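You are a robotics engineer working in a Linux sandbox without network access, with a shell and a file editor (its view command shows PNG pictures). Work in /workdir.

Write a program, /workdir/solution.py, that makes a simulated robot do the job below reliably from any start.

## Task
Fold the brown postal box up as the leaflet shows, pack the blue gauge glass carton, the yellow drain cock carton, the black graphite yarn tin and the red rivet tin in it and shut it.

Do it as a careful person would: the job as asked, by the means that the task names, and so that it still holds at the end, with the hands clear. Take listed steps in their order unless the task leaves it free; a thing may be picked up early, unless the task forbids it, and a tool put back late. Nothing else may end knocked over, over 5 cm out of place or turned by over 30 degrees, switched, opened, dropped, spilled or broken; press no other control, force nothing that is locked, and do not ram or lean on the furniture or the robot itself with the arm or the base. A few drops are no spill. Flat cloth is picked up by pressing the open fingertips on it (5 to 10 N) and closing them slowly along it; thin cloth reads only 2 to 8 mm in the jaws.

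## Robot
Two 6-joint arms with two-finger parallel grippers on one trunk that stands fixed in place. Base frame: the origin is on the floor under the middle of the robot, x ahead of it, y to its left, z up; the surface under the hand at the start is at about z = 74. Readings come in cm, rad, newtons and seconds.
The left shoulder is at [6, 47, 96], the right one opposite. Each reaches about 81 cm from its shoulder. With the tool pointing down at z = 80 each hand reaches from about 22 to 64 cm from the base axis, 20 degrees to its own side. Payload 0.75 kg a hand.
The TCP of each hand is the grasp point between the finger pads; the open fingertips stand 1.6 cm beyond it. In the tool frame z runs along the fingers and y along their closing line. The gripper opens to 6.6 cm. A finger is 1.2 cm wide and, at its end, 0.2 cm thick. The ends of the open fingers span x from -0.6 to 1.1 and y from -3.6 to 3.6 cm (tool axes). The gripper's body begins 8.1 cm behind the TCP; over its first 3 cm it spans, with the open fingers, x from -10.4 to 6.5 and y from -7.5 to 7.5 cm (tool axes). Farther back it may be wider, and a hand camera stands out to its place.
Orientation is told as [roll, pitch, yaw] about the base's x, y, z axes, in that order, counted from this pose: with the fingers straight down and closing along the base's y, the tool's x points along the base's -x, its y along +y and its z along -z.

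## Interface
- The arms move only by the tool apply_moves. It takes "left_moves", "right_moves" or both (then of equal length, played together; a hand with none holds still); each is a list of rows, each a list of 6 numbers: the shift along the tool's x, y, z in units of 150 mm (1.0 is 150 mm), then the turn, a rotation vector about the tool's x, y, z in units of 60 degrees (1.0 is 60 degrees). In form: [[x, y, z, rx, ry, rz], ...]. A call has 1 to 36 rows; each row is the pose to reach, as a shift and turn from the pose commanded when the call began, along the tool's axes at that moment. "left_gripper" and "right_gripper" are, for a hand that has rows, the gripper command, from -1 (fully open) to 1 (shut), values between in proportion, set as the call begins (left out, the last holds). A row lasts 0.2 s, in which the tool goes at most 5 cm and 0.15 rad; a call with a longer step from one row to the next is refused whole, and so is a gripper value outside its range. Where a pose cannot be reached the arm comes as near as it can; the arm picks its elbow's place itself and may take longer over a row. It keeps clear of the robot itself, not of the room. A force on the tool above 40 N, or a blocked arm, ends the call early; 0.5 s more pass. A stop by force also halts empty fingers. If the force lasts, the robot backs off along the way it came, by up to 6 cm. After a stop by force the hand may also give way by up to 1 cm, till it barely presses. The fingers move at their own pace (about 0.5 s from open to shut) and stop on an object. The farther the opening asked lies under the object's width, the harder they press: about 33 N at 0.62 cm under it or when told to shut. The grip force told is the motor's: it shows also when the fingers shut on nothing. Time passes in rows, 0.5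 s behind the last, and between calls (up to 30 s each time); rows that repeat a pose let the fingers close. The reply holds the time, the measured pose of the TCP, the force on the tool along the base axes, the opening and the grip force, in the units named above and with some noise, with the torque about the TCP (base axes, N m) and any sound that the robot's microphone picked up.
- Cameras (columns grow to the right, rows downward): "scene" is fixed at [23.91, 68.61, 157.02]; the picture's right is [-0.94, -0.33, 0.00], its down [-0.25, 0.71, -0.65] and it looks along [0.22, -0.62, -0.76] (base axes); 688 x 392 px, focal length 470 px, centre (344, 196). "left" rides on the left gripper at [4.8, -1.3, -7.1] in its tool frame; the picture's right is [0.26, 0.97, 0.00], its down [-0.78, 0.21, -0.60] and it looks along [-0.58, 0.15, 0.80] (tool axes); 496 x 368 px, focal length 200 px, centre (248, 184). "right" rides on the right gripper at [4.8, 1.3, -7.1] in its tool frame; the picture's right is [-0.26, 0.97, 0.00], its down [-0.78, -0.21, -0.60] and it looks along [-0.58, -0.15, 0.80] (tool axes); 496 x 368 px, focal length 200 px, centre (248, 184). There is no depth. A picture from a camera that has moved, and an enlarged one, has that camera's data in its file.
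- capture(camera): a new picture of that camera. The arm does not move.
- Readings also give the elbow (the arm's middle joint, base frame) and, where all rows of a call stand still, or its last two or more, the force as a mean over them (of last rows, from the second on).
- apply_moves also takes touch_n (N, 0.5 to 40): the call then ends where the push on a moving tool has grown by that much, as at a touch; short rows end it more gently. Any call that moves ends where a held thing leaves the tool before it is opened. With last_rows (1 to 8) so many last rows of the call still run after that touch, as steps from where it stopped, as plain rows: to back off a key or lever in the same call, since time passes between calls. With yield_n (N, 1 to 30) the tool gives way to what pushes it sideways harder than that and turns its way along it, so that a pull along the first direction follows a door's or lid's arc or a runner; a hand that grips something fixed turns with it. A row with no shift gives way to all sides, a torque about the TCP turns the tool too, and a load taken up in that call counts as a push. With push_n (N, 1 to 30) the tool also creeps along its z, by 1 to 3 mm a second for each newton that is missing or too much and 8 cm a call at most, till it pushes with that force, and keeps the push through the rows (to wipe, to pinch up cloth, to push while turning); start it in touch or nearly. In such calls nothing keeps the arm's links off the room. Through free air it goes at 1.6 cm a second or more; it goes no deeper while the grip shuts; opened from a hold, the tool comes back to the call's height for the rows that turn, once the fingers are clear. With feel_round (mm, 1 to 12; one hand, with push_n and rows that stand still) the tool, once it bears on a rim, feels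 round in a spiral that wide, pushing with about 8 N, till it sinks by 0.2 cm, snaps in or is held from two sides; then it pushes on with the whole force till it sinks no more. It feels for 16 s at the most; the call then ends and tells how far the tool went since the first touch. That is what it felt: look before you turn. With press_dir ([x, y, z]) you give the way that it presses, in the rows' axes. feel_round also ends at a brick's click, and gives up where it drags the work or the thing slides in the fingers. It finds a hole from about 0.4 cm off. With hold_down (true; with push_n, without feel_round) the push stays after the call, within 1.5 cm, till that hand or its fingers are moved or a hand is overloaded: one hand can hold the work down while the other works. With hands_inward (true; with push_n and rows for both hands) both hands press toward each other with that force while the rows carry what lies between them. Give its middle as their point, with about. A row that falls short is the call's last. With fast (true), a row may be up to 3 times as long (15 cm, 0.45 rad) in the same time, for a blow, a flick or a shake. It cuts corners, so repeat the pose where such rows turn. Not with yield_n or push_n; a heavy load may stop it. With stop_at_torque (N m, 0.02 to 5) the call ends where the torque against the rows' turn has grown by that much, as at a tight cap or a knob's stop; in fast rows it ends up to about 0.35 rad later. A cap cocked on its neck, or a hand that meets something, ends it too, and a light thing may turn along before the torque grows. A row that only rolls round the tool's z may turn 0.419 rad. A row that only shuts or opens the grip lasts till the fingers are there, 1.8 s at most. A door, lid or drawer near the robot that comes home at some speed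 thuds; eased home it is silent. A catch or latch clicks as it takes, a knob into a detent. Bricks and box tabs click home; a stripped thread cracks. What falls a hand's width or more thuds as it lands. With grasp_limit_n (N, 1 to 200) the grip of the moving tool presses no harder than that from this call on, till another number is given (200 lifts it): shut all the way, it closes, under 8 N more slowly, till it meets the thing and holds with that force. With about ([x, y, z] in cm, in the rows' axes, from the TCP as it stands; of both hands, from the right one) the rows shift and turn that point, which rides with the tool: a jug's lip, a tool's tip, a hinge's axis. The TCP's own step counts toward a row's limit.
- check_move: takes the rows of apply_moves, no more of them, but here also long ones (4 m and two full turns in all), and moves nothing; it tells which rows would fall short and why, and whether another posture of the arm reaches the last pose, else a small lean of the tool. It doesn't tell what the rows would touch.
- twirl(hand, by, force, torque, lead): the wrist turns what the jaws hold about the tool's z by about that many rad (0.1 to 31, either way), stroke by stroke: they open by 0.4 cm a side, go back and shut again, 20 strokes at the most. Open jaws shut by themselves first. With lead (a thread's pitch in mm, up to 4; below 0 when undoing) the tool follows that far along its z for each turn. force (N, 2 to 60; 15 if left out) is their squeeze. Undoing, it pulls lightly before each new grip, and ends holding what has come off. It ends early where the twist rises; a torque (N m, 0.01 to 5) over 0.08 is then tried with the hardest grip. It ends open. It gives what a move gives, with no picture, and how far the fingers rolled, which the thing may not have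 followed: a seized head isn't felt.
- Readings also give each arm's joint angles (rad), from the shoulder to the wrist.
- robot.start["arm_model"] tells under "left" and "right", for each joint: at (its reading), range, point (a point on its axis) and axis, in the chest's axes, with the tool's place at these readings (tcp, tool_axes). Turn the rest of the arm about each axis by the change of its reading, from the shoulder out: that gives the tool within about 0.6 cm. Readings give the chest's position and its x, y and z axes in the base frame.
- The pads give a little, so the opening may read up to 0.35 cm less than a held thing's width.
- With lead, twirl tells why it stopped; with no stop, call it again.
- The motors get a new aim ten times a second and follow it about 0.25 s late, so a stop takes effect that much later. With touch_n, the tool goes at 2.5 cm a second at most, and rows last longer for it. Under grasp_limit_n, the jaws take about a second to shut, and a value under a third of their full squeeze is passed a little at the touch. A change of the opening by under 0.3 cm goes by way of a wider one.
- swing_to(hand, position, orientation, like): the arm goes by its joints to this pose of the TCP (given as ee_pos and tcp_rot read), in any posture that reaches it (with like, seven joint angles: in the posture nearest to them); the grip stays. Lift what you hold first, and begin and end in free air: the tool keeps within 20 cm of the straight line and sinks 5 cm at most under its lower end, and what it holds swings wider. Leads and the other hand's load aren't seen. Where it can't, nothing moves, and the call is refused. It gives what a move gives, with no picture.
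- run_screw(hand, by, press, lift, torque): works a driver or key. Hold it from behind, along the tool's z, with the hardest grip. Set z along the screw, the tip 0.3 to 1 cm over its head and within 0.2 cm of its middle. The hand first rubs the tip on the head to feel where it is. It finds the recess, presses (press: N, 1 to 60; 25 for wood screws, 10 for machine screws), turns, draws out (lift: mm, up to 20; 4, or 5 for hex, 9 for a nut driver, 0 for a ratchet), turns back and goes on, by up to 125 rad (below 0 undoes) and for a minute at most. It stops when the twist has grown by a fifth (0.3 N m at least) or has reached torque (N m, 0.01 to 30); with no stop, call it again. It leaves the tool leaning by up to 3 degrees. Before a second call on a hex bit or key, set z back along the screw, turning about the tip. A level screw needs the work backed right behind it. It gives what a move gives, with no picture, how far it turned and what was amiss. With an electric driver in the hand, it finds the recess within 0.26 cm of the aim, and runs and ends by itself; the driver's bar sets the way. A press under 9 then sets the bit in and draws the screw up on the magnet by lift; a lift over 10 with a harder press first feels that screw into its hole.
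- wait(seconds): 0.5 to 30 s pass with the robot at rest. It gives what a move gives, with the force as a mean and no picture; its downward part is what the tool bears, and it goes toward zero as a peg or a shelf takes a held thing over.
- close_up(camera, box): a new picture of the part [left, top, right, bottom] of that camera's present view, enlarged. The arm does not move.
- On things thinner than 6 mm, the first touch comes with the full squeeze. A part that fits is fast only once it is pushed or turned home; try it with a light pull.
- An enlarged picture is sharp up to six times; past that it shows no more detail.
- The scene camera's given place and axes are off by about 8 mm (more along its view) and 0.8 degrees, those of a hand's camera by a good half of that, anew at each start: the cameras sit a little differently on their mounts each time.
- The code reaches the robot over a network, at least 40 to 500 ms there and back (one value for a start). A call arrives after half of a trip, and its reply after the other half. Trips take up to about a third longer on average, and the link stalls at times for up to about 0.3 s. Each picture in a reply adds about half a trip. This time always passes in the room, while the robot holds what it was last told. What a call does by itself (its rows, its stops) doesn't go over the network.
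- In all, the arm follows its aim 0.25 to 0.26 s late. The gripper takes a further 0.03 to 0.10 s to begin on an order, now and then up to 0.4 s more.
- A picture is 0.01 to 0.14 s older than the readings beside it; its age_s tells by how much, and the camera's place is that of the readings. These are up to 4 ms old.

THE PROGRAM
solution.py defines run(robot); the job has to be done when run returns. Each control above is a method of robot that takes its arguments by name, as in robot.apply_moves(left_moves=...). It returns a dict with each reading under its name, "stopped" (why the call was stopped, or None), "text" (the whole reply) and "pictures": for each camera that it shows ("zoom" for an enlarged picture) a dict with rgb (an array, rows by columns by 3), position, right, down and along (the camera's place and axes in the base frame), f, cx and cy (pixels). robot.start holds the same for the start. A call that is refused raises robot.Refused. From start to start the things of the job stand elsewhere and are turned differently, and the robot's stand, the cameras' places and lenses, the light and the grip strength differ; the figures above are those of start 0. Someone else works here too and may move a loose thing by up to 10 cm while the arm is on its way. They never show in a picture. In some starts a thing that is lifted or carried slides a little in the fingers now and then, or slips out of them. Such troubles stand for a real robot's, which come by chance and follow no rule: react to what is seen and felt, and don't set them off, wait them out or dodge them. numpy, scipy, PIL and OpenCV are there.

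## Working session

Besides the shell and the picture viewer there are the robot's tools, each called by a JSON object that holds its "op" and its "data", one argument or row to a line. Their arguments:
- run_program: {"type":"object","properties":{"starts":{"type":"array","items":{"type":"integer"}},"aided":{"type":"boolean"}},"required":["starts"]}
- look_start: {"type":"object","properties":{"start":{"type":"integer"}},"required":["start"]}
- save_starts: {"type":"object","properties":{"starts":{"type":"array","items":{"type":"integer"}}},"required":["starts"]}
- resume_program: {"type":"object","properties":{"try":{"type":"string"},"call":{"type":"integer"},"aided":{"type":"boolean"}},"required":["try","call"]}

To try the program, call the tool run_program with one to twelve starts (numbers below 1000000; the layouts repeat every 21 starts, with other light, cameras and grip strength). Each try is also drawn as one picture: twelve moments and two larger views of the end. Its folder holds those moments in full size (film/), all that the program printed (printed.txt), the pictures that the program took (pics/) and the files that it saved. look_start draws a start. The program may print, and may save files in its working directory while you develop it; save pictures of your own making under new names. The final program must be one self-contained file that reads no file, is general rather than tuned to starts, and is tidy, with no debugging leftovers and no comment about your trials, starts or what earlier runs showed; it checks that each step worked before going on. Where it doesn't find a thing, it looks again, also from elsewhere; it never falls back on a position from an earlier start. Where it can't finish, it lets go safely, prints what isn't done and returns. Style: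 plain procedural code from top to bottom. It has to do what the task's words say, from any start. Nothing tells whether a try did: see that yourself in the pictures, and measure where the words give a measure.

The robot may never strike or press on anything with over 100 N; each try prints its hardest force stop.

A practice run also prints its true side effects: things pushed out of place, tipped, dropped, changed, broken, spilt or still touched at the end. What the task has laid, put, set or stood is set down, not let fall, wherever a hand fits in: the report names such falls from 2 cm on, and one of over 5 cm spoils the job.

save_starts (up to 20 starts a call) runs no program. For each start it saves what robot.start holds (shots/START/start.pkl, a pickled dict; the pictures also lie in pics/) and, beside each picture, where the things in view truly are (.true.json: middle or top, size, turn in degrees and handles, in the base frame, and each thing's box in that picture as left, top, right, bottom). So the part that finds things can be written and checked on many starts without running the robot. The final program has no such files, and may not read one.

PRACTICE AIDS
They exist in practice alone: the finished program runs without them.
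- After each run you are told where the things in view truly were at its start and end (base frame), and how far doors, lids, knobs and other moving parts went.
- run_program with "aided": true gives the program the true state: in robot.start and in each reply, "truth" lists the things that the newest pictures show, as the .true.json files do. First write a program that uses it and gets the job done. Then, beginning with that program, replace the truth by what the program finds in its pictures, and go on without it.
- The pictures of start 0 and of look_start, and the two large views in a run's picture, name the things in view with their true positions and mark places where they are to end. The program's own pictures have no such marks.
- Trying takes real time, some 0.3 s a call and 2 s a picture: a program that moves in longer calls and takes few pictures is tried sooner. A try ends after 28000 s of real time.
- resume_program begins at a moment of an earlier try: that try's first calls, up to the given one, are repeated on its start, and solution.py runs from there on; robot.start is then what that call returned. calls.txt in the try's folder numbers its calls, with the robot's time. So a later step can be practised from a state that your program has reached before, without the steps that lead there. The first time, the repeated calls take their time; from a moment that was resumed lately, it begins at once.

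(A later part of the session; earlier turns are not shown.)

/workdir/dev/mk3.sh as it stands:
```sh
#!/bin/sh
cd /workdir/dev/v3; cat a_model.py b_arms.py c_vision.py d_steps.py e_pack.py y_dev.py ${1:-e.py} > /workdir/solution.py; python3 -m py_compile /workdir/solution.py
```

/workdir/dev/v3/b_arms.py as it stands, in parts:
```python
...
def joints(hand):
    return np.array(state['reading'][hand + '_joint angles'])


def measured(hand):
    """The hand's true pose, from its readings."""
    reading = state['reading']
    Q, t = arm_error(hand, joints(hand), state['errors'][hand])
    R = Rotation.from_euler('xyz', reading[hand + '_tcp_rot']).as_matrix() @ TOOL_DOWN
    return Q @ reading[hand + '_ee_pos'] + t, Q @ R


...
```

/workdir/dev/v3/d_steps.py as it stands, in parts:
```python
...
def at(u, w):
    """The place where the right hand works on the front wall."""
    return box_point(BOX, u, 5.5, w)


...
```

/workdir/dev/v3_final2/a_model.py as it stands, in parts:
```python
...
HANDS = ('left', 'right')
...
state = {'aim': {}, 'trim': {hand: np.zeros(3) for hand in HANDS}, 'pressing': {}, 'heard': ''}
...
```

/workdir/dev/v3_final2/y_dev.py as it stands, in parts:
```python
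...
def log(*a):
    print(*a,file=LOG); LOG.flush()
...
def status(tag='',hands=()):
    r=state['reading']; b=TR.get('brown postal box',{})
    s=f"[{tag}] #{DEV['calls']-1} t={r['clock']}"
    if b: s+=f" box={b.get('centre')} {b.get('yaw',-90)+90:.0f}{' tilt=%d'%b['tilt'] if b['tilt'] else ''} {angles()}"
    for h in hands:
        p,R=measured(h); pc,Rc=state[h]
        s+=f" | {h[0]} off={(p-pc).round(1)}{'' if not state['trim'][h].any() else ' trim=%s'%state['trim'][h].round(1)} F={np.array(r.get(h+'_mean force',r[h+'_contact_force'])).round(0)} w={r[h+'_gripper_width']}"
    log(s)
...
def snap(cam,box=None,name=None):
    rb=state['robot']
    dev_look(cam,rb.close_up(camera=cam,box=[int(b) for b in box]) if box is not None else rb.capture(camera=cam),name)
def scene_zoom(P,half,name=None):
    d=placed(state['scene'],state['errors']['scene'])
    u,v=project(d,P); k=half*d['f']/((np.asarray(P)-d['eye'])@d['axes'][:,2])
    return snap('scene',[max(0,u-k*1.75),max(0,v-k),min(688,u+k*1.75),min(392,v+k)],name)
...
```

{"op": "run_program", "data": {
  "starts": [53,54,55,56,57,58]
}}

```text
start 53: the program ran to its end; ended at 986 s after 487 calls; force stops 0; side effects: none; picture: runs/132_start53/film.png
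truly, at the start (base frame, cm): brown postal box middle [34.5, 17.5, 74.1], turned -56.0 degrees; blue gauge glass carton middle [42.0, -7.9, 76.0], turned -88.0 degrees; brown postal box inside top [34.7, 17.5, 74.3], turned -56.0 degrees; yellow drain cock carton middle [30.3, -8.0, 76.0], turned -88.0 degrees; black graphite yarn tin middle [42.4, -17.1, 75.9], turned -88.0 degrees; red rivet tin middle [30.7, -17.2, 75.9], turned -88.0 degrees; brown postal box front wall middle [26.2, 11.8, 74.1], turned to -0.0 degrees (shut 90.0, open 0.0); brown postal box wall top middle [23.9, 10.3, 74.1], turned to -0.0 degrees (shut 90.0, open 0.0); brown postal box right side middle [41.5, 7.0, 74.1], turned to 0.0 degrees (shut 90.0, open 0.0); brown postal box right front ear middle [33.1, 1.3, 74.1], turned to -0.0 degrees (shut 90.0, open 0.0); order board middle [36.0, -11.9, 74.5], turned -88.0 degrees; brown postal box inner wall middle [21.7, 8.8, 74.1], turned to -0.0 degrees (shut 90.0, open 0.0); brown postal box back wall middle [42.9, 23.1, 74.1], turned to -0.0 degrees (shut 90.0, open 0.0); brown postal box right back ear middle [49.8, 12.7, 74.1], turned to 0.0 degrees (shut 90.0, open 0.0); brown postal box left side middle [27.5, 27.9, 74.1], turned to 0.0 degrees (shut 90.0, open 0.0); brown postal box left front ear middle [19.0, 22.1, 74.1], turned to -0.0 degrees (shut 90.0, open 0.0)
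truly, at the end (base frame, cm): brown postal box middle [38.2, 15.0, 74.1], turned -3.0 degrees; brown postal box inside top [38.2, 15.2, 74.3], turned -3.0 degrees; order board middle [36.0, -11.9, 74.5], turned -88.0 degrees; brown postal box left back ear middle [31.1, 22.7, 76.6], turned to 89.9 degrees (shut 90.0, open 0.0); brown postal box left lid wing middle [28.4, 15.9, 76.9], turned to 87.8 degrees (shut 90.0, open 0.0); brown postal box left side middle [28.0, 15.5, 76.6], turned to 89.4 degrees (shut 90.0, open 0.0); brown postal box back wall middle [38.6, 22.7, 76.6], turned to 87.8 degrees (shut 90.0, open 0.0); brown postal box lid middle [38.2, 15.7, 78.8], turned to 93.6 degrees (shut 90.0, open 0.0); brown postal box left front ear middle [30.6, 8.0, 76.6], turned to 89.6 degrees (shut 90.0, open 0.0); brown postal box wall top middle [37.8, 7.6, 78.9], turned to 91.0 degrees (shut 90.0, open 0.0); brown postal box lid flap middle [37.8, 8.5, 76.6], turned to 86.1 degrees (shut 90.0, open 0.0); brown postal box inner wall middle [37.8, 8.0, 76.6], turned to 88.2 degrees (shut 90.0, open 0.0); brown postal box front wall middle [37.8, 7.3, 76.6], turned to 89.4 degrees (shut 90.0, open 0.0); brown postal box right lid wing middle [48.0, 14.9, 76.9], turned to 87.8 degrees (shut 90.0, open 0.0); brown postal box right side middle [48.3, 14.5, 76.6], turned to 89.4 degrees (shut 90.0, open 0.0); red club t-shirt middle [49.9, -63.9, 74.2], its own corners (two of the hem, then the upper outer ends) [[26.3, -85.2, 74.2], [21.9, -49.0, 74.3], [59.2, -35.1, 74.3], [65.8, -89.6, 74.3]], the middle of its top edge [72.1, -61.2, 74.2], 100% lying open
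truly, parts that move: brown postal box front wall turns from 90 (shut) to 0 (open) degrees: -0 at the start, -3.6 to 91.3 on the way, 89.4 at the end; brown postal box wall top turns from 90 (shut) to 0 (open) degrees: -0 at the start, -0 to 96.6 on the way, 91 at the end; brown postal box right side turns from 90 (shut) to 0 (open) degrees: 0 at the start, -1.4 to 140.7 on the way, 89.4 at the end; brown postal box right front ear turns from 90 (shut) to 0 (open) degrees: -0 at the start, -8 to 156.6 on the way, 89.6 at the end; brown postal box inner wall turns from 90 (shut) to 0 (open) degrees: -0 at the start, -0 to 110.3 on the way, 88.2 at the end; brown postal box back wall turns from 90 (shut) to 0 (open) degrees: -0 at the start, -2.1 to 90.6 on the way, 87.8 at the end; brown postal box right back ear turns from 90 (shut) to 0 (open) degrees: 0 at the start, -7.9 to 156.2 on the way, 89.9 at the end; brown postal box left side turns from 90 (shut) to 0 (open) degrees: 0 at the start, -0.1 to 142.8 on the way, 89.4 at the end
The box is folded, packed and shut.

start 54: the program ran to its end; ended at 826 s after 490 calls; force stops 0; side effects: none; picture: runs/132_start54/film.png
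truly, at the start (base frame, cm): brown postal box middle [40.5, 23.7, 74.1], turned -66.0 degrees; blue gauge glass carton middle [45.4, -2.5, 76.0], turned -86.0 degrees; brown postal box inside top [40.7, 23.8, 74.3], turned -66.0 degrees; yellow drain cock carton middle [33.7, -2.9, 76.0], turned -86.0 degrees; black graphite yarn tin middle [46.1, -11.6, 75.9], turned -86.0 degrees; red rivet tin middle [34.4, -12.0, 75.9], turned -86.0 degrees; brown postal box back wall middle [49.7, 27.8, 74.1], turned to -0.0 degrees (shut 90.0, open 0.0); brown postal box left side middle [35.5, 35.2, 74.1], turned to 0.0 degrees (shut 90.0, open 0.0); brown postal box left back ear middle [44.6, 39.3, 74.1], turned to 0.0 degrees (shut 90.0, open 0.0); order board middle [39.5, -6.7, 74.5], turned -86.0 degrees; brown postal box front wall middle [31.3, 19.7, 74.1], turned to -0.0 degrees (shut 90.0, open 0.0); brown postal box lid middle [58.5, 31.6, 74.1], turned to -0.0 degrees (shut 90.0, open 0.0); brown postal box left front ear middle [26.1, 31.1, 74.1], turned to -0.0 degrees (shut 90.0, open 0.0); brown postal box left lid wing middle [54.1, 42.3, 74.1], turned to 0.0 degrees (shut 90.0, open 0.0); brown postal box right side middle [45.6, 12.2, 74.1], turned to 0.0 degrees (shut 90.0, open 0.0); brown postal box wall top middle [28.8, 18.6, 74.1], turned to -0.0 degrees (shut 90.0, open 0.0)
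truly, at the end (base frame, cm): brown postal box middle [37.7, 15.6, 74.1], turned -2.0 degrees; brown postal box left back ear middle [30.5, 23.0, 76.6], turned to 91.0 degrees (shut 90.0, open 0.0); order board middle [39.5, -6.7, 74.5], turned -86.0 degrees; brown postal box left lid wing middle [28.0, 16.2, 77.1], turned to 87.7 degrees (shut 90.0, open 0.0); brown postal box left side middle [27.6, 15.9, 76.6], turned to 89.3 degrees (shut 90.0, open 0.0); brown postal box lid middle [37.7, 16.3, 78.9], turned to 92.5 degrees (shut 90.0, open 0.0); brown postal box back wall middle [37.9, 23.3, 76.6], turned to 87.7 degrees (shut 90.0, open 0.0); brown postal box wall top middle [37.5, 8.2, 78.9], turned to 91.3 degrees (shut 90.0, open 0.0); red club t-shirt middle [54.9, -53.9, 74.2], its own corners (two of the hem, then the upper outer ends) [[31.3, -75.2, 74.2], [26.9, -39.0, 74.3], [64.2, -25.1, 74.3], [70.8, -79.6, 74.3]], the middle of its top edge [77.1, -51.2, 74.2], 100% lying open; brown postal box lid flap middle [37.6, 9.0, 76.9], turned to 87.2 degrees (shut 90.0, open 0.0); brown postal box inner wall middle [37.5, 8.6, 76.6], turned to 87.8 degrees (shut 90.0, open 0.0); brown postal box front wall middle [37.5, 7.9, 76.6], turned to 89.4 degrees (shut 90.0, open 0.0); brown postal box right lid wing middle [47.5, 15.7, 77.1], turned to 87.7 degrees (shut 90.0, open 0.0); brown postal box right side middle [47.9, 15.3, 76.6], turned to 89.3 degrees (shut 90.0, open 0.0)
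truly, parts that move: brown postal box back wall turns from 90 (shut) to 0 (open) degrees: -0 at the start, -1.5 to 90.6 on the way, 87.7 at the end; brown postal box left side turns from 90 (shut) to 0 (open) degrees: 0 at the start, 0 to 140 on the way, 89.3 at the end; brown postal box left back ear turns from 90 (shut) to 0 (open) degrees: 0 at the start, -6.9 to 156.8 on the way, 91 at the end; brown postal box front wall turns from 90 (shut) to 0 (open) degrees: -0 at the start, -0 to 91.3 on the way, 89.4 at the end; brown postal box lid turns from 90 (shut) to 0 (open) degrees: -0 at the start, -7.5 to 92.5 on the way, 92.5 at the end; brown postal box left front ear turns from 90 (shut) to 0 (open) degrees: -0 at the start, -6.9 to 157.1 on the way, 89.6 at the end; brown postal box left lid wing turns from 90 (shut) to 0 (open) degrees: 0 at the start, 0 to 149 on the way, 87.7 at the end; brown postal box right side turns from 90 (shut) to 0 (open) degrees: 0 at the start, -0.1 to 140.2 on the way, 89.3 at the end
The box is folded, packed and shut.

start 55: the program ran to its end; ended at 1175 s after 620 calls; force stops 0; side effects: none; picture: runs/132_start55/film.png
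truly, at the start (base frame, cm): brown postal box middle [38.2, 21.7, 74.1], turned -82.0 degrees; blue gauge glass carton middle [41.7, -7.6, 76.0], turned -91.0 degrees; brown postal box inside top [38.4, 21.7, 74.3], turned -82.0 degrees; yellow drain cock carton middle [30.0, -6.9, 76.0], turned -91.0 degrees; black graphite yarn tin middle [41.5, -16.8, 75.9], turned -91.0 degrees; red rivet tin middle [29.8, -16.1, 75.9], turned -91.0 degrees; order board middle [35.4, -11.2, 74.5], turned -91.0 degrees; brown postal box right front ear middle [29.9, 7.8, 74.1], turned to -0.0 degrees (shut 90.0, open 0.0); brown postal box right side middle [40.0, 9.3, 74.1], turned to 0.0 degrees (shut 90.0, open 0.0); brown postal box front wall middle [28.2, 20.3, 74.1], turned to -0.0 degrees (shut 90.0, open 0.0); brown postal box wall top middle [25.5, 19.9, 74.1], turned to -0.0 degrees (shut 90.0, open 0.0); brown postal box inner wall middle [22.9, 19.5, 74.1], turned to -0.0 degrees (shut 90.0, open 0.0); brown postal box right back ear middle [49.9, 10.7, 74.1], turned to 0.0 degrees (shut 90.0, open 0.0); brown postal box left front ear middle [26.3, 32.7, 74.1], turned to -0.0 degrees (shut 90.0, open 0.0); brown postal box back wall middle [48.2, 23.2, 74.1], turned to -0.0 degrees (shut 90.0, open 0.0); brown postal box left side middle [36.4, 34.2, 74.1], turned to 0.0 degrees (shut 90.0, open 0.0)
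truly, at the end (base frame, cm): brown postal box middle [39.1, 15.8, 74.1], turned -4.0 degrees; brown postal box inside top [39.1, 16.0, 74.3], turned -4.0 degrees; order board middle [35.4, -11.2, 74.5], turned -91.0 degrees; brown postal box left back ear middle [32.2, 23.6, 76.6], turned to 89.5 degrees (shut 90.0, open 0.0); brown postal box left lid wing middle [29.4, 16.9, 77.0], turned to 87.7 degrees (shut 90.0, open 0.0); brown postal box left side middle [29.0, 16.5, 76.6], turned to 89.3 degrees (shut 90.0, open 0.0); brown postal box lid middle [39.2, 16.5, 78.8], turned to 93.5 degrees (shut 90.0, open 0.0); brown postal box back wall middle [39.7, 23.5, 76.6], turned to 87.4 degrees (shut 90.0, open 0.0); brown postal box left front ear middle [31.4, 8.9, 76.6], turned to 89.6 degrees (shut 90.0, open 0.0); brown postal box wall top middle [38.6, 8.4, 79.0], turned to 90.0 degrees (shut 90.0, open 0.0); brown postal box lid flap middle [38.7, 9.3, 76.8], turned to 86.2 degrees (shut 90.0, open 0.0); red club t-shirt middle [49.9, -58.9, 74.2], its own corners (two of the hem, then the upper outer ends) [[26.3, -80.2, 74.2], [21.9, -44.0, 74.3], [59.2, -30.1, 74.3], [65.8, -84.6, 74.3]], the middle of its top edge [72.1, -56.2, 74.2], 100% lying open; brown postal box inner wall middle [38.7, 8.8, 76.6], turned to 89.2 degrees (shut 90.0, open 0.0); brown postal box front wall middle [38.6, 8.1, 76.6], turned to 89.4 degrees (shut 90.0, open 0.0); brown postal box right lid wing middle [48.9, 15.6, 77.0], turned to 87.7 degrees (shut 90.0, open 0.0); brown postal box right side middle [49.3, 15.1, 76.6], turned to 89.3 degrees (shut 90.0, open 0.0)
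truly, parts that move: brown postal box right front ear turns from 90 (shut) to 0 (open) degrees: -0 at the start, -8.6 to 157.1 on the way, 89.6 at the end; brown postal box right side turns from 90 (shut) to 0 (open) degrees: 0 at the start, -0.1 to 141.1 on the way, 89.3 at the end; brown postal box front wall turns from 90 (shut) to 0 (open) degrees: -0 at the start, -0 to 91.3 on the way, 89.4 at the end; brown postal box wall top turns from 90 (shut) to 0 (open) degrees: -0 at the start, -0 to 97.4 on the way, 90 at the end; brown postal box inner wall turns from 90 (shut) to 0 (open) degrees: -0 at the start, -0 to 111.7 on the way, 89.2 at the end; brown postal box right back ear turns from 90 (shut) to 0 (open) degrees: 0 at the start, -8.5 to 156.1 on the way, 89.5 at the end; brown postal box left front ear turns from 90 (shut) to 0 (open) degrees: -0 at the start, -8.9 to 155.8 on the way, 89.6 at the end; brown postal box back wall turns from 90 (shut) to 0 (open) degrees: -0 at the start, -1.8 to 90.6 on the way, 87.4 at the end
Trying again to fold the front wall: the inner wall does not go down
Trying again to fold the front wall: the tabs do not click home
Trying again to pack the blue gauge glass carton: the blue gauge glass carton is not in the jaws
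The box is folded, packed and shut.

start 56: the program ran to its end; ended at 928 s after 487 calls; force stops 0; side effects: none; picture: runs/132_start56/film.png
truly, at the start (base frame, cm): brown postal box middle [35.3, 20.1, 74.1], turned -87.0 degrees; blue gauge glass carton middle [43.3, -5.8, 76.0], turned -86.0 degrees; brown postal box inside top [35.5, 20.1, 74.3], turned -87.0 degrees; yellow drain cock carton middle [31.6, -6.2, 76.0], turned -86.0 degrees; black graphite yarn tin middle [43.9, -15.0, 75.9], turned -86.0 degrees; red rivet tin middle [32.2, -15.3, 75.9], turned -86.0 degrees; order board middle [37.4, -10.0, 74.5], turned -86.0 degrees; brown postal box right front ear middle [25.7, 7.0, 74.1], turned to -0.0 degrees (shut 90.0, open 0.0); brown postal box right side middle [36.0, 7.6, 74.1], turned to 0.0 degrees (shut 90.0, open 0.0); brown postal box front wall middle [25.3, 19.6, 74.1], turned to -0.0 degrees (shut 90.0, open 0.0); brown postal box wall top middle [22.5, 19.4, 74.1], turned to -0.0 degrees (shut 90.0, open 0.0); brown postal box inner wall middle [19.8, 19.3, 74.1], turned to -0.0 degrees (shut 90.0, open 0.0); brown postal box right back ear middle [46.0, 8.1, 74.1], turned to 0.0 degrees (shut 90.0, open 0.0); brown postal box left front ear middle [24.4, 32.1, 74.1], turned to -0.0 degrees (shut 90.0, open 0.0); brown postal box back wall middle [45.4, 20.6, 74.1], turned to -0.0 degrees (shut 90.0, open 0.0); brown postal box right lid wing middle [55.8, 9.6, 74.1], turned to 0.0 degrees (shut 90.0, open 0.0)
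truly, at the end (base frame, cm): brown postal box middle [39.0, 14.9, 74.1], turned -3.0 degrees; brown postal box inside top [39.0, 15.1, 74.3], turned -3.0 degrees; order board middle [37.4, -10.0, 74.5], turned -86.0 degrees; brown postal box left back ear middle [31.9, 22.7, 76.6], turned to 89.4 degrees (shut 90.0, open 0.0); brown postal box left lid wing middle [29.3, 15.9, 77.0], turned to 87.7 degrees (shut 90.0, open 0.0); brown postal box left side middle [28.8, 15.5, 76.6], turned to 89.3 degrees (shut 90.0, open 0.0); brown postal box lid middle [39.0, 15.6, 78.9], turned to 93.3 degrees (shut 90.0, open 0.0); brown postal box back wall middle [39.4, 22.7, 76.6], turned to 87.4 degrees (shut 90.0, open 0.0); brown postal box left front ear middle [31.3, 8.0, 76.6], turned to 89.6 degrees (shut 90.0, open 0.0); brown postal box wall top middle [38.6, 7.6, 78.9], turned to 90.8 degrees (shut 90.0, open 0.0); red club t-shirt middle [49.9, -58.9, 74.2], its own corners (two of the hem, then the upper outer ends) [[26.3, -80.2, 74.2], [21.9, -44.0, 74.3], [59.2, -30.1, 74.3], [65.8, -84.6, 74.3]], the middle of its top edge [72.1, -56.2, 74.2], 100% lying open; brown postal box lid flap middle [38.6, 8.4, 76.8], turned to 86.4 degrees (shut 90.0, open 0.0); brown postal box inner wall middle [38.6, 8.0, 76.6], turned to 88.3 degrees (shut 90.0, open 0.0); brown postal box front wall middle [38.6, 7.3, 76.6], turned to 89.4 degrees (shut 90.0, open 0.0); brown postal box right lid wing middle [48.8, 14.8, 77.0], turned to 87.7 degrees (shut 90.0, open 0.0); brown postal box right side middle [49.2, 14.4, 76.6], turned to 89.3 degrees (shut 90.0, open 0.0)
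truly, parts that move: brown postal box right front ear turns from 90 (shut) to 0 (open) degrees: -0 at the start, -8.8 to 157.3 on the way, 89.6 at the end; brown postal box right side turns from 90 (shut) to 0 (open) degrees: 0 at the start, -0.1 to 141.4 on the way, 89.3 at the end; brown postal box front wall turns from 90 (shut) to 0 (open) degrees: -0 at the start, -0 to 91.3 on the way, 89.4 at the end; brown postal box wall top turns from 90 (shut) to 0 (open) degrees: -0 at the start, -0 to 97.9 on the way, 90.8 at the end; brown postal box inner wall turns from 90 (shut) to 0 (open) degrees: -0 at the start, -0 to 110.6 on the way, 88.3 at the end; brown postal box right back ear turns from 90 (shut) to 0 (open) degrees: 0 at the start, -8.9 to 156.7 on the way, 89.4 at the end; brown postal box left front ear turns from 90 (shut) to 0 (open) degrees: -0 at the start, -8.9 to 156.6 on the way, 89.6 at the end; brown postal box back wall turns from 90 (shut) to 0 (open) degrees: -0 at the start, -2 to 90.6 on the way, 87.4 at the end
The box is folded, packed and shut.

start 57: the program ran to its end; ended at 985 s after 511 calls; force stops 0; side effects: none; picture: runs/132_start57/film.png
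truly, at the start (base frame, cm): brown postal box middle [41.7, 19.9, 74.1], turned -64.0 degrees; blue gauge glass carton middle [44.0, -9.9, 76.0], turned -70.0 degrees; brown postal box inside top [41.8, 20.0, 74.3], turned -64.0 degrees; yellow drain cock carton middle [32.9, -13.5, 76.0], turned -70.0 degrees; black graphite yarn tin middle [47.2, -18.6, 75.9], turned -70.0 degrees; red rivet tin middle [36.0, -22.2, 75.9], turned -70.0 degrees; order board middle [39.5, -15.6, 74.5], turned -70.0 degrees; brown postal box right front ear middle [37.9, 4.2, 74.1], turned to -0.0 degrees (shut 90.0, open 0.0); brown postal box inner wall middle [27.7, 13.1, 74.1], turned to -0.0 degrees (shut 90.0, open 0.0); brown postal box wall top middle [30.1, 14.3, 74.1], turned to -0.0 degrees (shut 90.0, open 0.0); brown postal box front wall middle [32.6, 15.5, 74.1], turned to -0.0 degrees (shut 90.0, open 0.0); brown postal box right side middle [47.2, 8.6, 74.1], turned to 0.0 degrees (shut 90.0, open 0.0); brown postal box left front ear middle [27.0, 26.7, 74.1], turned to -0.0 degrees (shut 90.0, open 0.0); brown postal box right back ear middle [56.2, 13.0, 74.1], turned to 0.0 degrees (shut 90.0, open 0.0); brown postal box left side middle [36.2, 31.2, 74.1], turned to 0.0 degrees (shut 90.0, open 0.0); brown postal box back wall middle [50.7, 24.3, 74.1], turned to -0.0 degrees (shut 90.0, open 0.0)
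truly, at the end (base frame, cm): brown postal box middle [37.8, 15.4, 74.1], turned -3.0 degrees; order board middle [39.5, -15.6, 74.5], turned -70.0 degrees; brown postal box left back ear middle [30.7, 23.1, 76.6], turned to 89.4 degrees (shut 90.0, open 0.0); brown postal box left lid wing middle [28.1, 16.2, 77.2], turned to 87.7 degrees (shut 90.0, open 0.0); brown postal box left side middle [27.7, 15.8, 76.6], turned to 89.4 degrees (shut 90.0, open 0.0); brown postal box lid middle [37.9, 16.1, 79.0], turned to 92.0 degrees (shut 90.0, open 0.0); brown postal box back wall middle [38.2, 23.2, 76.6], turned to 87.3 degrees (shut 90.0, open 0.0); brown postal box wall top middle [37.5, 8.0, 78.9], turned to 91.8 degrees (shut 90.0, open 0.0); brown postal box lid flap middle [37.5, 8.9, 77.2], turned to 87.5 degrees (shut 90.0, open 0.0); brown postal box inner wall middle [37.5, 8.4, 76.6], turned to 87.3 degrees (shut 90.0, open 0.0); brown postal box front wall middle [37.5, 7.7, 76.6], turned to 89.4 degrees (shut 90.0, open 0.0); brown postal box right lid wing middle [47.6, 15.4, 77.2], turned to 87.7 degrees (shut 90.0, open 0.0); brown postal box right side middle [48.0, 14.9, 76.6], turned to 89.4 degrees (shut 90.0, open 0.0)
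truly, parts that move: brown postal box right front ear turns from 90 (shut) to 0 (open) degrees: -0 at the start, -7.4 to 159 on the way, 89.6 at the end; brown postal box inner wall turns from 90 (shut) to 0 (open) degrees: -0 at the start, -0 to 110.1 on the way, 87.3 at the end; brown postal box wall top turns from 90 (shut) to 0 (open) degrees: -0 at the start, -0 to 97.6 on the way, 91.8 at the end; brown postal box front wall turns from 90 (shut) to 0 (open) degrees: -0 at the start, -0 to 91.3 on the way, 89.4 at the end; brown postal box right side turns from 90 (shut) to 0 (open) degrees: 0 at the start, -0.1 to 140.3 on the way, 89.4 at the end; brown postal box left front ear turns from 90 (shut) to 0 (open) degrees: -0 at the start, -8.6 to 159 on the way, 89.6 at the end; brown postal box right back ear turns from 90 (shut) to 0 (open) degrees: 0 at the start, -7.3 to 154.2 on the way, 89.4 at the end; brown postal box left side turns from 90 (shut) to 0 (open) degrees: 0 at the start, 0 to 141.1 on the way, 89.4 at the end
The box is folded, packed and shut.

start 58: the program ran to its end; ended at 822 s after 488 calls; force stops 0; side effects: none; picture: runs/132_start58/film.png
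truly, at the start (base frame, cm): brown postal box middle [41.6, 20.6, 74.1], turned -72.0 degrees; blue gauge glass carton middle [46.0, -2.8, 76.0], turned -89.0 degrees; brown postal box inside top [41.7, 20.6, 74.3], turned -72.0 degrees; yellow drain cock carton middle [34.3, -2.5, 76.0], turned -89.0 degrees; black graphite yarn tin middle [46.1, -12.0, 75.9], turned -89.0 degrees; red rivet tin middle [34.3, -11.7, 75.9], turned -89.0 degrees; brown postal box front wall middle [32.0, 17.5, 74.1], turned to -0.0 degrees (shut 90.0, open 0.0); brown postal box wall top middle [29.4, 16.6, 74.1], turned to -0.0 degrees (shut 90.0, open 0.0); brown postal box inner wall middle [26.8, 15.8, 74.1], turned to -0.0 degrees (shut 90.0, open 0.0); brown postal box left front ear middle [28.0, 29.4, 74.1], turned to -0.0 degrees (shut 90.0, open 0.0); brown postal box left side middle [37.7, 32.5, 74.1], turned to 0.0 degrees (shut 90.0, open 0.0); brown postal box right front ear middle [35.7, 5.5, 74.1], turned to -0.0 degrees (shut 90.0, open 0.0); brown postal box right side middle [45.4, 8.6, 74.1], turned to 0.0 degrees (shut 90.0, open 0.0); brown postal box back wall middle [51.2, 23.7, 74.1], turned to -0.0 degrees (shut 90.0, open 0.0); order board middle [39.8, -6.6, 74.5], turned -89.0 degrees; brown postal box left back ear middle [47.3, 35.6, 74.1], turned to 0.0 degrees (shut 90.0, open 0.0)
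truly, at the end (base frame, cm): brown postal box middle [38.8, 15.3, 74.1], turned -2.0 degrees; brown postal box left back ear middle [31.6, 22.9, 76.6], turned to 89.4 degrees (shut 90.0, open 0.0); order board middle [39.8, -6.6, 74.5], turned -89.0 degrees; brown postal box left lid wing middle [29.0, 16.0, 77.1], turned to 87.7 degrees (shut 90.0, open 0.0); brown postal box left side middle [28.6, 15.6, 76.6], turned to 89.5 degrees (shut 90.0, open 0.0); brown postal box lid middle [38.8, 16.0, 79.0], turned to 92.6 degrees (shut 90.0, open 0.0); brown postal box back wall middle [39.0, 23.1, 76.6], turned to 87.3 degrees (shut 90.0, open 0.0); brown postal box wall top middle [38.5, 8.0, 78.9], turned to 91.3 degrees (shut 90.0, open 0.0); red club t-shirt middle [54.9, -53.9, 74.2], its own corners (two of the hem, then the upper outer ends) [[31.3, -75.2, 74.2], [26.9, -39.0, 74.3], [64.2, -25.1, 74.3], [70.8, -79.6, 74.3]], the middle of its top edge [77.1, -51.2, 74.2], 100% lying open; brown postal box lid flap middle [38.6, 8.8, 77.0], turned to 87.0 degrees (shut 90.0, open 0.0); brown postal box inner wall middle [38.6, 8.3, 76.6], turned to 87.9 degrees (shut 90.0, open 0.0); brown postal box front wall middle [38.5, 7.6, 76.6], turned to 89.4 degrees (shut 90.0, open 0.0); brown postal box right lid wing middle [48.6, 15.4, 77.1], turned to 87.7 degrees (shut 90.0, open 0.0); brown postal box right side middle [49.0, 15.0, 76.6], turned to 89.3 degrees (shut 90.0, open 0.0)
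truly, parts that move: brown postal box front wall turns from 90 (shut) to 0 (open) degrees: -0 at the start, -0 to 91.3 on the way, 89.4 at the end; brown postal box wall top turns from 90 (shut) to 0 (open) degrees: -0 at the start, -0 to 96.1 on the way, 91.3 at the end; brown postal box inner wall turns from 90 (shut) to 0 (open) degrees: -0 at the start, -0 to 109.4 on the way, 87.9 at the end; brown postal box left front ear turns from 90 (shut) to 0 (open) degrees: -0 at the start, -8.7 to 156.8 on the way, 89.6 at the end; brown postal box left side turns from 90 (shut) to 0 (open) degrees: 0 at the start, 0 to 141.2 on the way, 89.5 at the end; brown postal box right front ear turns from 90 (shut) to 0 (open) degrees: -0 at the start, -8.2 to 157.7 on the way, 89.6 at the end; brown postal box right side turns from 90 (shut) to 0 (open) degrees: 0 at the start, -0.1 to 140.7 on the way, 89.3 at the end; brown postal box back wall turns from 90 (shut) to 0 (open) degrees: -0 at the start, -1.8 to 90.6 on the way, 87.3 at the end
The box is folded, packed and shut.
```

```bash
cd /workdir; for s in 53 54 56 57 58; do echo "$s: $(sed -n '/--- fold the front wall/,/--- raise the back/p' runs/132_start$s/log.txt | grep -o '^\[squeezed\|^\[reopened\|^\[seated\|^\[new hold\|^\[pressed.*l off=[^]]*\]\|click' | sed 's/\] #.*l off//' | tr '\n' ' ') $(grep -h 'seen.*[rl]lw=' runs/132_start$s/log.txt | grep -o '[lr]lw=[0-9]*' | tr '\n' ' ')"; done; sed -n '/--- fold the front wall/,/--- raise the back/p' runs/132_start55/log.txt | grep -v "!! short" | sed 's/ trim=[^]]*\]//g' | cut -c1-150 | head -64
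```

```text
53: [squeezed [seated click click [seated  llw=86 rlw=86 
54: [squeezed [reopened [squeezed click click [seated  llw=86 rlw=86 
56: [squeezed click click [seated  llw=86 rlw=86 
57: [squeezed click click [seated  llw=86 rlw=86 
58: [squeezed click click [seated  llw=86 rlw=88 
--- fold the front wall t=407.5
[carried] #207 t=417.4 | l off=[ 0.   0.2 -0. ] F=[-6.  5.  7.] w=0.18
[up] #211 t=426.5 | l off=[0.3 0.2 0. ] F=[-1.  4.  4.] w=0.18 | r off=[ 0.4 -0.3 -0.3] F=[10. 13. -5.] w=0.0
[dragged] #213 t=431.5 | l off=[ 1.   0.9 -0. ] F=[-4. 12.  8.] w=0.18 | r off=[ 1.5 -0.6  1.2] F=[5. 4. 3.] w=5.82
[held] #215 t=435.6 | l off=[ 0.5  0.2 -0.1] F=[ 1.  4. 18.] w=0.19 | r off=[ 0.6 -0.2  0.4] F=[10. 14. -1.] w=5.82
   seen#42 38.4 15.6 93.0 0 
[bent] #218 t=439.6 | l off=[ 0.5  0.2 -0.1] F=[ 1.  4. 21.] w=0.19 | r off=[-0.  -0.1 -0.4] F=[-10. -20.   3.] w=5.79
[over] #219 t=441.8 | l off=[ 0.5  0.2 -0.1] F=[ 1.  4. 21.] w=0.19 | r off=[0.1 0.2 0.3] F=[ -7. -15.   7.] w=5.81
[down 4.0] #220 t=443.2 | l off=[ 0.5  0.2 -0.1] F=[ 1.  4. 22.] w=0.19 | r off=[0.1 0.4 0.3] F=[ -5. -10.   6.] w=4.9
[down 3.3] #221 t=444.4 | l off=[ 0.5  0.2 -0.1] F=[ 1.  4. 22.] w=0.19 | r off=[0.1 0.7 0.6] F=[ -4. -10.  10.] w=4.34
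[down 2.4] #222 t=445.8 | l off=[ 0.5  0.2 -0.1] F=[ 0.  4. 20.] w=0.19 | r off=[0.1 0.7 1.1] F=[ -4. -10.  12.] w=4.63
  !! STOP right #223 stopped in row 3 (right hand): the held thing left the tool; the commanded pose is now the measured 
[down 1.2] #224 t=448.8 | l off=[ 0.5  0.2 -0.1] F=[-0.  4. 21.] w=0.19 | r off=[-0.2  0.7  0.9] F=[ 3.  9. -2.] w=4.02
[squeezed] #225 t=450.6 | l off=[ 0.6  0.2 -0.1] F=[ 0.  5. 23.] w=0.21 | r off=[0.1 0.5 0.8] F=[ 8. 16.  0.] w=2.01
[astride -7.0 12] #226 t=453.2 | l off=[-0.7  1.1 -1.7] F=[  1.   0. -15.] w=0.23 | r off=[-0.4  0.8  1.3] F=[ -5. -10.   4.] w=2.06
[astride -7.1 25] #227 t=455.8 | l off=[ 0.3  2.4 -2. ] F=[  2.  11. -16.] w=0.23 | r off=[0.7 0.8 2.2] F=[ -8. -22.   9.] w=2.11
[astride -7.3 25] #228 t=457.6 | l off=[ 0.2  2.2 -1.9] F=[  2.  11. -13.] w=0.19 | r off=[0.7 0.9 2.1] F=[5. 6. 4.] w=1.98
[astride -7.2 12] #229 t=460.3 | l off=[-0.3  1.  -1. ] F=[ 5. -2. -0.] w=0.19 | r off=[0.3 0.7 1.6] F=[ 2.  4. -1.] w=1.21
[reopened] #230 t=462.0 | l off=[-0.6  0.2 -0.1] F=[-4.  5. 22.] w=0.19 | r off=[0.6 0.7 2. ] F=[-1. -4.  4.] w=3.46
[squeezed] #231 t=463.8 | l off=[-0.4  0.3 -0.2] F=[-4.  6. 25.] w=0.19 | r off=[1.2 0.3 1.7] F=[ -3. -12.   0.] w=1.38
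[reopened] #232 t=465.4 | l off=[-0.4  0.3 -0.2] F=[-4.  6. 24.] w=0.19 | r off=[0.5 0.8 1.9] F=[-1. -4.  4.] w=3.45
[squeezed] #233 t=467.3 | l off=[-0.3  0.3 -0.2] F=[-4.  5. 22.] w=0.19 | r off=[0.9 0.4 1.6] F=[-1. -7.  2.] w=1.49
[reopened] #234 t=468.9 | l off=[-0.3  0.3 -0.2] F=[-4.  6. 22.] w=0.19 | r off=[0.4 0.8 1.8] F=[-1. -3.  4.] w=3.19
[squeezed] #235 t=470.7 | l off=[-0.1  0.4 -0.2] F=[-3.  5. 21.] w=0.2 | r off=[0.9 0.6 1.5] F=[ 1. -2.  1.] w=1.41
[reopened] #236 t=472.3 | l off=[-0.1  0.4 -0.2] F=[-3.  5. 21.] w=0.2 | r off=[0.3 0.9 1.7] F=[1. 1. 4.] w=3.4
FAILED the inner wall does not go down
   seen#44 37.0 15.8 92.8 273/6 fw=52 ls=80 rs=78
--- fold the front wall t=490.3
[carried] #253 t=499.9 | l off=[-0.   0.1 -0.2] F=[-14.   5.   4.] w=0.17
   seen#46 41.1 19.2 90.0 261/2 fw=52 ls=80 rs=78
[carried] #263 t=516.5 | l off=[0.1 0.1 0. ] F=[-4.  5.  4.] w=0.19
[upright] #268 t=527.8 | l off=[ 0.  -0.  -0.1] F=[-2.  4. 22.] w=0.19 | r off=[ 0.7 -0.5 -0.2] F=[ -9. -17.   7.] w=4.91
  !! STOP right #269 stopped in row 4 (right hand): the held thing left the tool; the commanded pose is now the measured 
[down 30] #270 t=530.9 | l off=[ 0.1  0.  -0.1] F=[ 0.  2. 20.] w=0.19 | r off=[ 1.3 -0.5  1.3] F=[ -9. -18.   1.] w=4.56
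[down 17] #271 t=532.9 | l off=[ 0.1  0.  -0.1] F=[ 1.  3. 23.] w=0.19 | r off=[ 1.4 -0.4  1.6] F=[ -6. -18.   3.] w=4.08
[down 4] #272 t=534.3 | l off=[ 0.2  0.1 -0.1] F=[-2.  3. 24.] w=0.19 | r off=[ 1.5 -0.3  2.3] F=[-10. -26.  10.] w=3.74
[squeezed] #273 t=536.1 | l off=[ 0.3  0.2 -0.1] F=[-1.  4. 23.] w=0.2 | r off=[1.9 0.3 3.2] F=[ -4. -16.  12.] w=1.03
[seated 4.08] #274 t=538.4 | l off=[ 0.3  0.2 -0.1] F=[-1.  4. 23.] w=0.2 | r off=[1.9 0.3 3.2] F=[ 4.  2. 15.] w=1.1
[seated 4.05] #275 t=540.6 | l off=[ 0.4  0.2 -0.1] F=[-1.  4. 23.] w=0.2 | r off=[1.9 0.4 3.2] F=[ 2. -1. 16.] w=1.14
[seated 4.05] #276 t=542.8 | l off=[ 0.4  0.2 -0.1] F=[-1.  4. 23.] w=0.2 | r off=[1.9 0.4 3.2] F=[ 4.  4. 16.] w=1.14
[seated 3.97] #277 t=545.0 | l off=[ 0.3  0.2 -0.1] F=[-2.  4. 23.] w=0.2 | r off=[1.9 0.4 3.1] F=[ 6.  7. 16.] w=1.17
[new hold] #282 t=554.9 | l off=[ 0.3  0.  -0.1] F=[ 1.  1. 17.] w=0.24 | r off=[1.1 0.4 1. ] F=[ 8. 15. 11.] w=1.29
[pressed] #289 t=568.2 | l off=[ 0.1 -0.1 -0.1] F=[ 6. -3. 18.] w=0.0 | r off=[1.1 0.2 0.9] F=[ 4.  4. 11.] w=1.26
[pressed] #295 t=578.2 | l off=[ 0.  -0.1 -0.1] F=[ 6. -3. 19.] w=0.0 | r off=[0.8 0.4 0.9] F=[ 4.  6. 11.] w=1.27
[pressed] #301 t=588.6 | l off=[-0.  -0.2 -0.4] F=[ 7. -4. 17.] w=0.0 | r off=[0.7 0.3 0.8] F=[ 1. -1. 11.] w=1.31
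[pressed] #307 t=598.5 | l off=[ 0.1 -0.2 -0.2] F=[ 6. -3. 18.] w=0.0 | r off=[0.4 0.4 0.8] F=[ 0. -2. 12.] w=1.31
FAILED the tabs do not click home
  !! IK left [ 46.1   11.02 105.62] [0.62 0.9  0.   0.26 0.31 2.01 2.32]
  text ['left hand out of reach, approached as far as the arm can: row 3 (row 3: the arm is stretched; short by 2.9 cm and 0.0 rad)']
   seen#48 37.1 15.3 91.5 266/2 fw=52 ls=82 rs=80
--- fold the front wall t=620.2
[carried] #326 t=630.2 | l off=[-0.   0.2 -0.2] F=[-13.   4.   3.] w=0.17
   seen#50 41.1 19.1 90.2 264/3 fw=52 ls=82 rs=80
[carried] #336 t=646.6 | l off=[ 0.  0. -0.] F=[-4.  6.  6.] w=0.19
[upright] #341 t=657.8 | l off=[ 0.1 -0.2 -0.1] F=[-1.  3. 22.] w=0.19 | r off=[ 0.9 -0.5 -0.1] F=[ -9. -16.   6.] w=4.86
  !! STOP right #342 stopped in row 5 (right hand): the held thing left the tool; the commanded pose is now the measured 
[down 30] #343 t=661.3 | l off=[ 0.1 -0.1 -0.1] F=[-3.  2. 21.] w=0.19 | r off=[ 1.3 -0.7  0.2] F=[-2. -7.  0.] w=4.54
[down 17] #344 t=663.6 | l off=[ 0.2 -0.1 -0.1] F=[-1.  3. 20.] w=0.19 | r off=[ 1.5 -0.4  1.1] F=[ -9. -22.   0.] w=4.07
  !! STOP right #345 stopped in row 3 (right hand): the held thing left the tool; the commanded pose is now the measured 
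[down 4] #346 t=667.5 | l off=[ 0.3 -0.1 -0.1] F=[-0.  3. 22.] w=0.22 | r off=[ 1.9 -0.3  1.7] F=[ -8. -24.   3.] w=3.63
[squeezed] #347 t=669.6 | l off=[ 0.3 -0.1 -0.1] F=[-1.  3. 22.] w=0.22 | r off=[1.1 0.3 2.1] F=[ -3. -10.   6.] w=1.49
[reopened] #348 t=671.8 | l off=[ 0.3 -0.1 -0.1] F=[ 2.  1. 20.] w=0.22 | r off=[0.6 0.6 1.9] F=[ 0. -0.  5.] w=3.41
[squeezed] #349 t=673.7 | l off=[ 0.3 -0.1 -0.1] F=[ 2.  1. 19.] w=0.22 | r off=[0.5 0.3 1.4] F=[-2. -5.  3.] w=1.52
[reopened] #350 t=675.3 | l off=[ 0.3 -0.1 -0.1] F=[ 1.  1. 18.] w=0.22 | r off=[0.4 0.6 1.7] F=[-2. -5.  3.] w=3.42
```

```bash
cd /workdir; sed -n '/--- fold the front wall/,/--- raise the back/p' runs/132_start55/log.txt | grep -v "!! short" | cut -c1-170 | sed -n '65,90p'; grep -h "short right" runs/132_start55/log.txt | sed -n '1,40p' | grep "#22\|#23\|#27" | cut -c1-100 | head; cat > dev/v3/e.py <<'EOF'
RESUME='/workdir/runs/132_start55'
def body(robot):
    log(state['errors']['left'],state['errors']['right'],state['trim'])
    snap('left',name='c_left'); snap('right',name='c_right'); scene_zoom(at(-3,8),16,'c_scene')
    status('now',HANDS); log(joints('right'), joints('left'), measured('right')[1], state['right'][1])
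EOF
sh dev/mk3.sh
```

```text
[squeezed] #351 t=677.1 | l off=[ 0.3 -0.1 -0.1] F=[ 1.  1. 18.] w=0.22 | r off=[0.4 0.4 1.4] trim=[0.2 0.  0.2] F=[-3. -7.  3.] w=1.67
[astride -7.0 12] #352 t=679.7 | l off=[-0.3  1.4 -1.6] F=[  2.   3. -13.] w=0.27 | r off=[-0.1  1.   1.7] trim=[0.2 0.  0.2] F=[ 4. 13.  5.] w=1.45
[astride -7.1 25] #353 t=682.3 | l off=[ 0.4  2.6 -2.1] F=[  4.  11. -18.] w=0.25 | r off=[0.4 0.9 2. ] trim=[0.2 0.  0.2] F=[4. 7. 7.] w=1.58
[astride -7.3 25] #354 t=684.1 | l off=[ 0.4  2.4 -1.8] F=[  4.  10. -13.] w=0.18 | r off=[0.5 0.7 2.1] trim=[0.2 0.  0.2] F=[ -7. -19.   6.] w=0.93
[astride -7.2 12] #355 t=686.8 | l off=[-0.   1.  -0.8] F=[3. 1. 3.] w=0.19 | r off=[0.1 0.6 1.7] trim=[0.2 0.  0.2] F=[ -8. -18.   2.] w=0.86
[seated 2.20] #356 t=689.0 | l off=[ 0.1  1.2 -1. ] F=[4. 2. 2.] w=0.19 | r off=[0.1 0.8 1.2] trim=[0.2 0.  0.2] F=[ 1.  6. 11.] w=0.85
  text ['heard: click, click']
[seated 2.05] #357 t=691.2 | l off=[ 0.1  1.3 -1. ] F=[4. 2. 2.] w=0.19 | r off=[0.2 0.8 1. ] trim=[0.2 0.  0.2] F=[ 0.  4. 15.] w=0.89
   seen#52 37.5 15.2 88.6 256/1 fw=88 ls=89 rs=89
--- raise the back wall t=707.4
  !! short right [-0.42  0.78  1.29] 1deg goal [33.22  7.86 76.14] #226
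  !! short right [0.68 0.82 2.21] 3deg goal [33.23  7.79 75.93] #227
  !! short right [0.67 0.88 2.08] 3deg goal [33.24  7.51 76.16] #228
  !! short right [0.3  0.65 1.63] 2deg goal [33.24  7.62 76.61] #229
  !! short right [0.61 0.71 2.01] 2deg goal [33.2   8.23 76.3 ] #230
  !! short right [1.16 0.29 1.69] 2deg goal [33.22  7.94 76.47] #231
  !! short right [0.53 0.77 1.93] 2deg goal [33.2   8.23 76.3 ] #232
  !! short right [0.9  0.44 1.6 ] 2deg goal [33.22  7.94 76.47] #233
  !! short right [0.43 0.84 1.83] 2deg goal [33.2   8.23 76.3 ] #234
  !! short right [0.89 0.63 1.52] 2deg goal [33.22  7.94 76.47] #235
```

{"op": "resume_program", "data": {
  "try": "132_start55",
  "call": 231,
  "aided": true
}}

```text
start 55: the program ran to its end; ended at 465 s after 3 calls; force stops 0; side effects: post box front is still touched; post box inner is still touched; post box left side is still touched; picture: runs/133_start55/film.png
truly, at the start (base frame, cm): brown postal box middle [38.2, 21.7, 74.1], turned -82.0 degrees; blue gauge glass carton middle [41.7, -7.6, 76.0], turned -91.0 degrees; brown postal box inside top [38.4, 21.7, 74.3], turned -82.0 degrees; yellow drain cock carton middle [30.0, -6.9, 76.0], turned -91.0 degrees; black graphite yarn tin middle [41.5, -16.8, 75.9], turned -91.0 degrees; red rivet tin middle [29.8, -16.1, 75.9], turned -91.0 degrees; order board middle [35.4, -11.2, 74.5], turned -91.0 degrees; brown postal box right front ear middle [29.9, 7.8, 74.1], turned to -0.0 degrees (shut 90.0, open 0.0); brown postal box right side middle [40.0, 9.3, 74.1], turned to 0.0 degrees (shut 90.0, open 0.0); brown postal box front wall middle [28.2, 20.3, 74.1], turned to -0.0 degrees (shut 90.0, open 0.0); brown postal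 box wall top middle [25.5, 19.9, 74.1], turned to -0.0 degrees (shut 90.0, open 0.0); brown postal box inner wall middle [22.9, 19.5, 74.1], turned to -0.0 degrees (shut 90.0, open 0.0); brown postal box right back ear middle [49.9, 10.7, 74.1], turned to 0.0 degrees (shut 90.0, open 0.0); brown postal box left front ear middle [26.3, 32.7, 74.1], turned to -0.0 degrees (shut 90.0, open 0.0); brown postal box back wall middle [48.2, 23.2, 74.1], turned to -0.0 degrees (shut 90.0, open 0.0); brown postal box left side middle [36.4, 34.2, 74.1], turned to 0.0 degrees (shut 90.0, open 0.0)
truly, at the end (base frame, cm): brown postal box middle [38.6, 16.2, 74.2], turned 3.0 degrees; blue gauge glass carton middle [41.7, -7.6, 76.0], turned -91.0 degrees; brown postal box inside top [38.6, 16.3, 74.4], turned 3.0 degrees; yellow drain cock carton middle [30.0, -6.9, 76.0], turned -91.0 degrees; black graphite yarn tin middle [41.5, -16.8, 75.9], turned -91.0 degrees; brown postal box left front ear middle [31.8, 8.4, 76.5], turned to 89.6 degrees (shut 90.0, open 0.0); brown postal box left side middle [28.5, 15.6, 76.6], turned to 91.1 degrees (shut 90.0, open 0.0); brown postal box wall top middle [39.0, 8.8, 79.1], turned to 79.7 degrees (shut 90.0, open 0.0); brown postal box left back ear middle [30.8, 22.9, 76.5], turned to 92.1 degrees (shut 90.0, open 0.0); brown postal box inner wall middle [39.0, 9.6, 76.9], turned to 87.6 degrees (shut 90.0, open 0.0); brown postal box front wall middle [39.0, 8.5, 76.6], turned to 88.7 degrees (shut 90.0, open 0.0); brown postal box right front ear middle [46.3, 9.3, 76.7], turned to 89.5 degrees (shut 90.0, open 0.0); brown postal box back wall middle [38.0, 26.2, 74.2], turned to 0.3 degrees (shut 90.0, open 0.0); brown postal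 box right side middle [48.8, 16.8, 76.7], turned to 88.5 degrees (shut 90.0, open 0.0); brown postal box left lid wing middle [25.9, 35.4, 74.2], turned to 0.1 degrees (shut 90.0, open 0.0); brown postal box right back ear middle [45.7, 23.9, 76.7], turned to 90.8 degrees (shut 90.0, open 0.0)
truly, parts that move: brown postal box right front ear turns from 90 (shut) to 0 (open) degrees: -0 at the start, -8.6 to 157.1 on the way, 89.5 at the end; brown postal box right side turns from 90 (shut) to 0 (open) degrees: 0 at the start, -0.1 to 141.1 on the way, 88.5 at the end; brown postal box front wall turns from 90 (shut) to 0 (open) degrees: -0 at the start, -0 to 91.3 on the way, 88.7 at the end; brown postal box wall top turns from 90 (shut) to 0 (open) degrees: -0 at the start, -0 to 97.4 on the way, 79.7 at the end; brown postal box inner wall turns from 90 (shut) to 0 (open) degrees: -0 at the start, -0 to 100.9 on the way, 87.6 at the end; brown postal box right back ear turns from 90 (shut) to 0 (open) degrees: 0 at the start, -8.5 to 156.1 on the way, 90.8 at the end; brown postal box left front ear turns from 90 (shut) to 0 (open) degrees: -0 at the start, -8.9 to 155.8 on the way, 89.6 at the end; brown postal box back wall turns from 90 (shut) to 0 (open) degrees: -0 at the start, -1.8 to 11.1 on the way, 0.3 at the end
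```

```bash
cd /workdir; cat runs/133_start55/log.txt | cut -c1-300; cd runs/133_start55;  python3 -c "
import cv2,numpy as np,os
cv2.imwrite('/tmp/m.png',np.hstack([cv2.resize(cv2.imread(k+'.png'),s) for k,s in (('c_left',(540,400)),('c_right',(540,400)),('c_scene',(700,400)))]))"
```

```text
resumed 463.8 463.8
[ 0.16  0.23  0.74  0.    0.01  0.   -0.28  0.19  0.25  0.    0.    0.    0.    0.02 -0.01  0.04] [-0.07 -0.3   0.2  -0.01 -0.    0.    0.11 -0.36  0.03  0.   -0.    0.    0.   -0.01  0.02  0.01] {'left': array([0., 0., 0.]), 'right': array([-0.44,  0.23, -0.24])}
[now] #234 t=463.8 box=[38.6, 16.2, 74.2] 93 ls=91 rs=88 lfe=90 rfe=90 lbe=92 rbe=91 fw=89 wt=80 iw=88 | l off=[-0.4  0.3 -0.2] F=[-4.  6. 25.] w=0.21 | r off=[1.1 0.3 1.7] trim=[-0.4  0.2 -0.2] F=[ -3. -12.   1.] w=1.42
[ 1.14  1.03  0.    0.83 -0.14  1.01  1.17] [0.74 0.35 0.   2.31 1.03 0.34 1.35] [[-0.97 -0.04  0.22]
 [-0.01  0.99  0.17]
 [-0.22  0.16 -0.96]] [[-0.98 -0.05  0.2 ]
 [-0.02  0.99  0.15]
 [-0.21  0.14 -0.97]]
end 463.8 real=442
```

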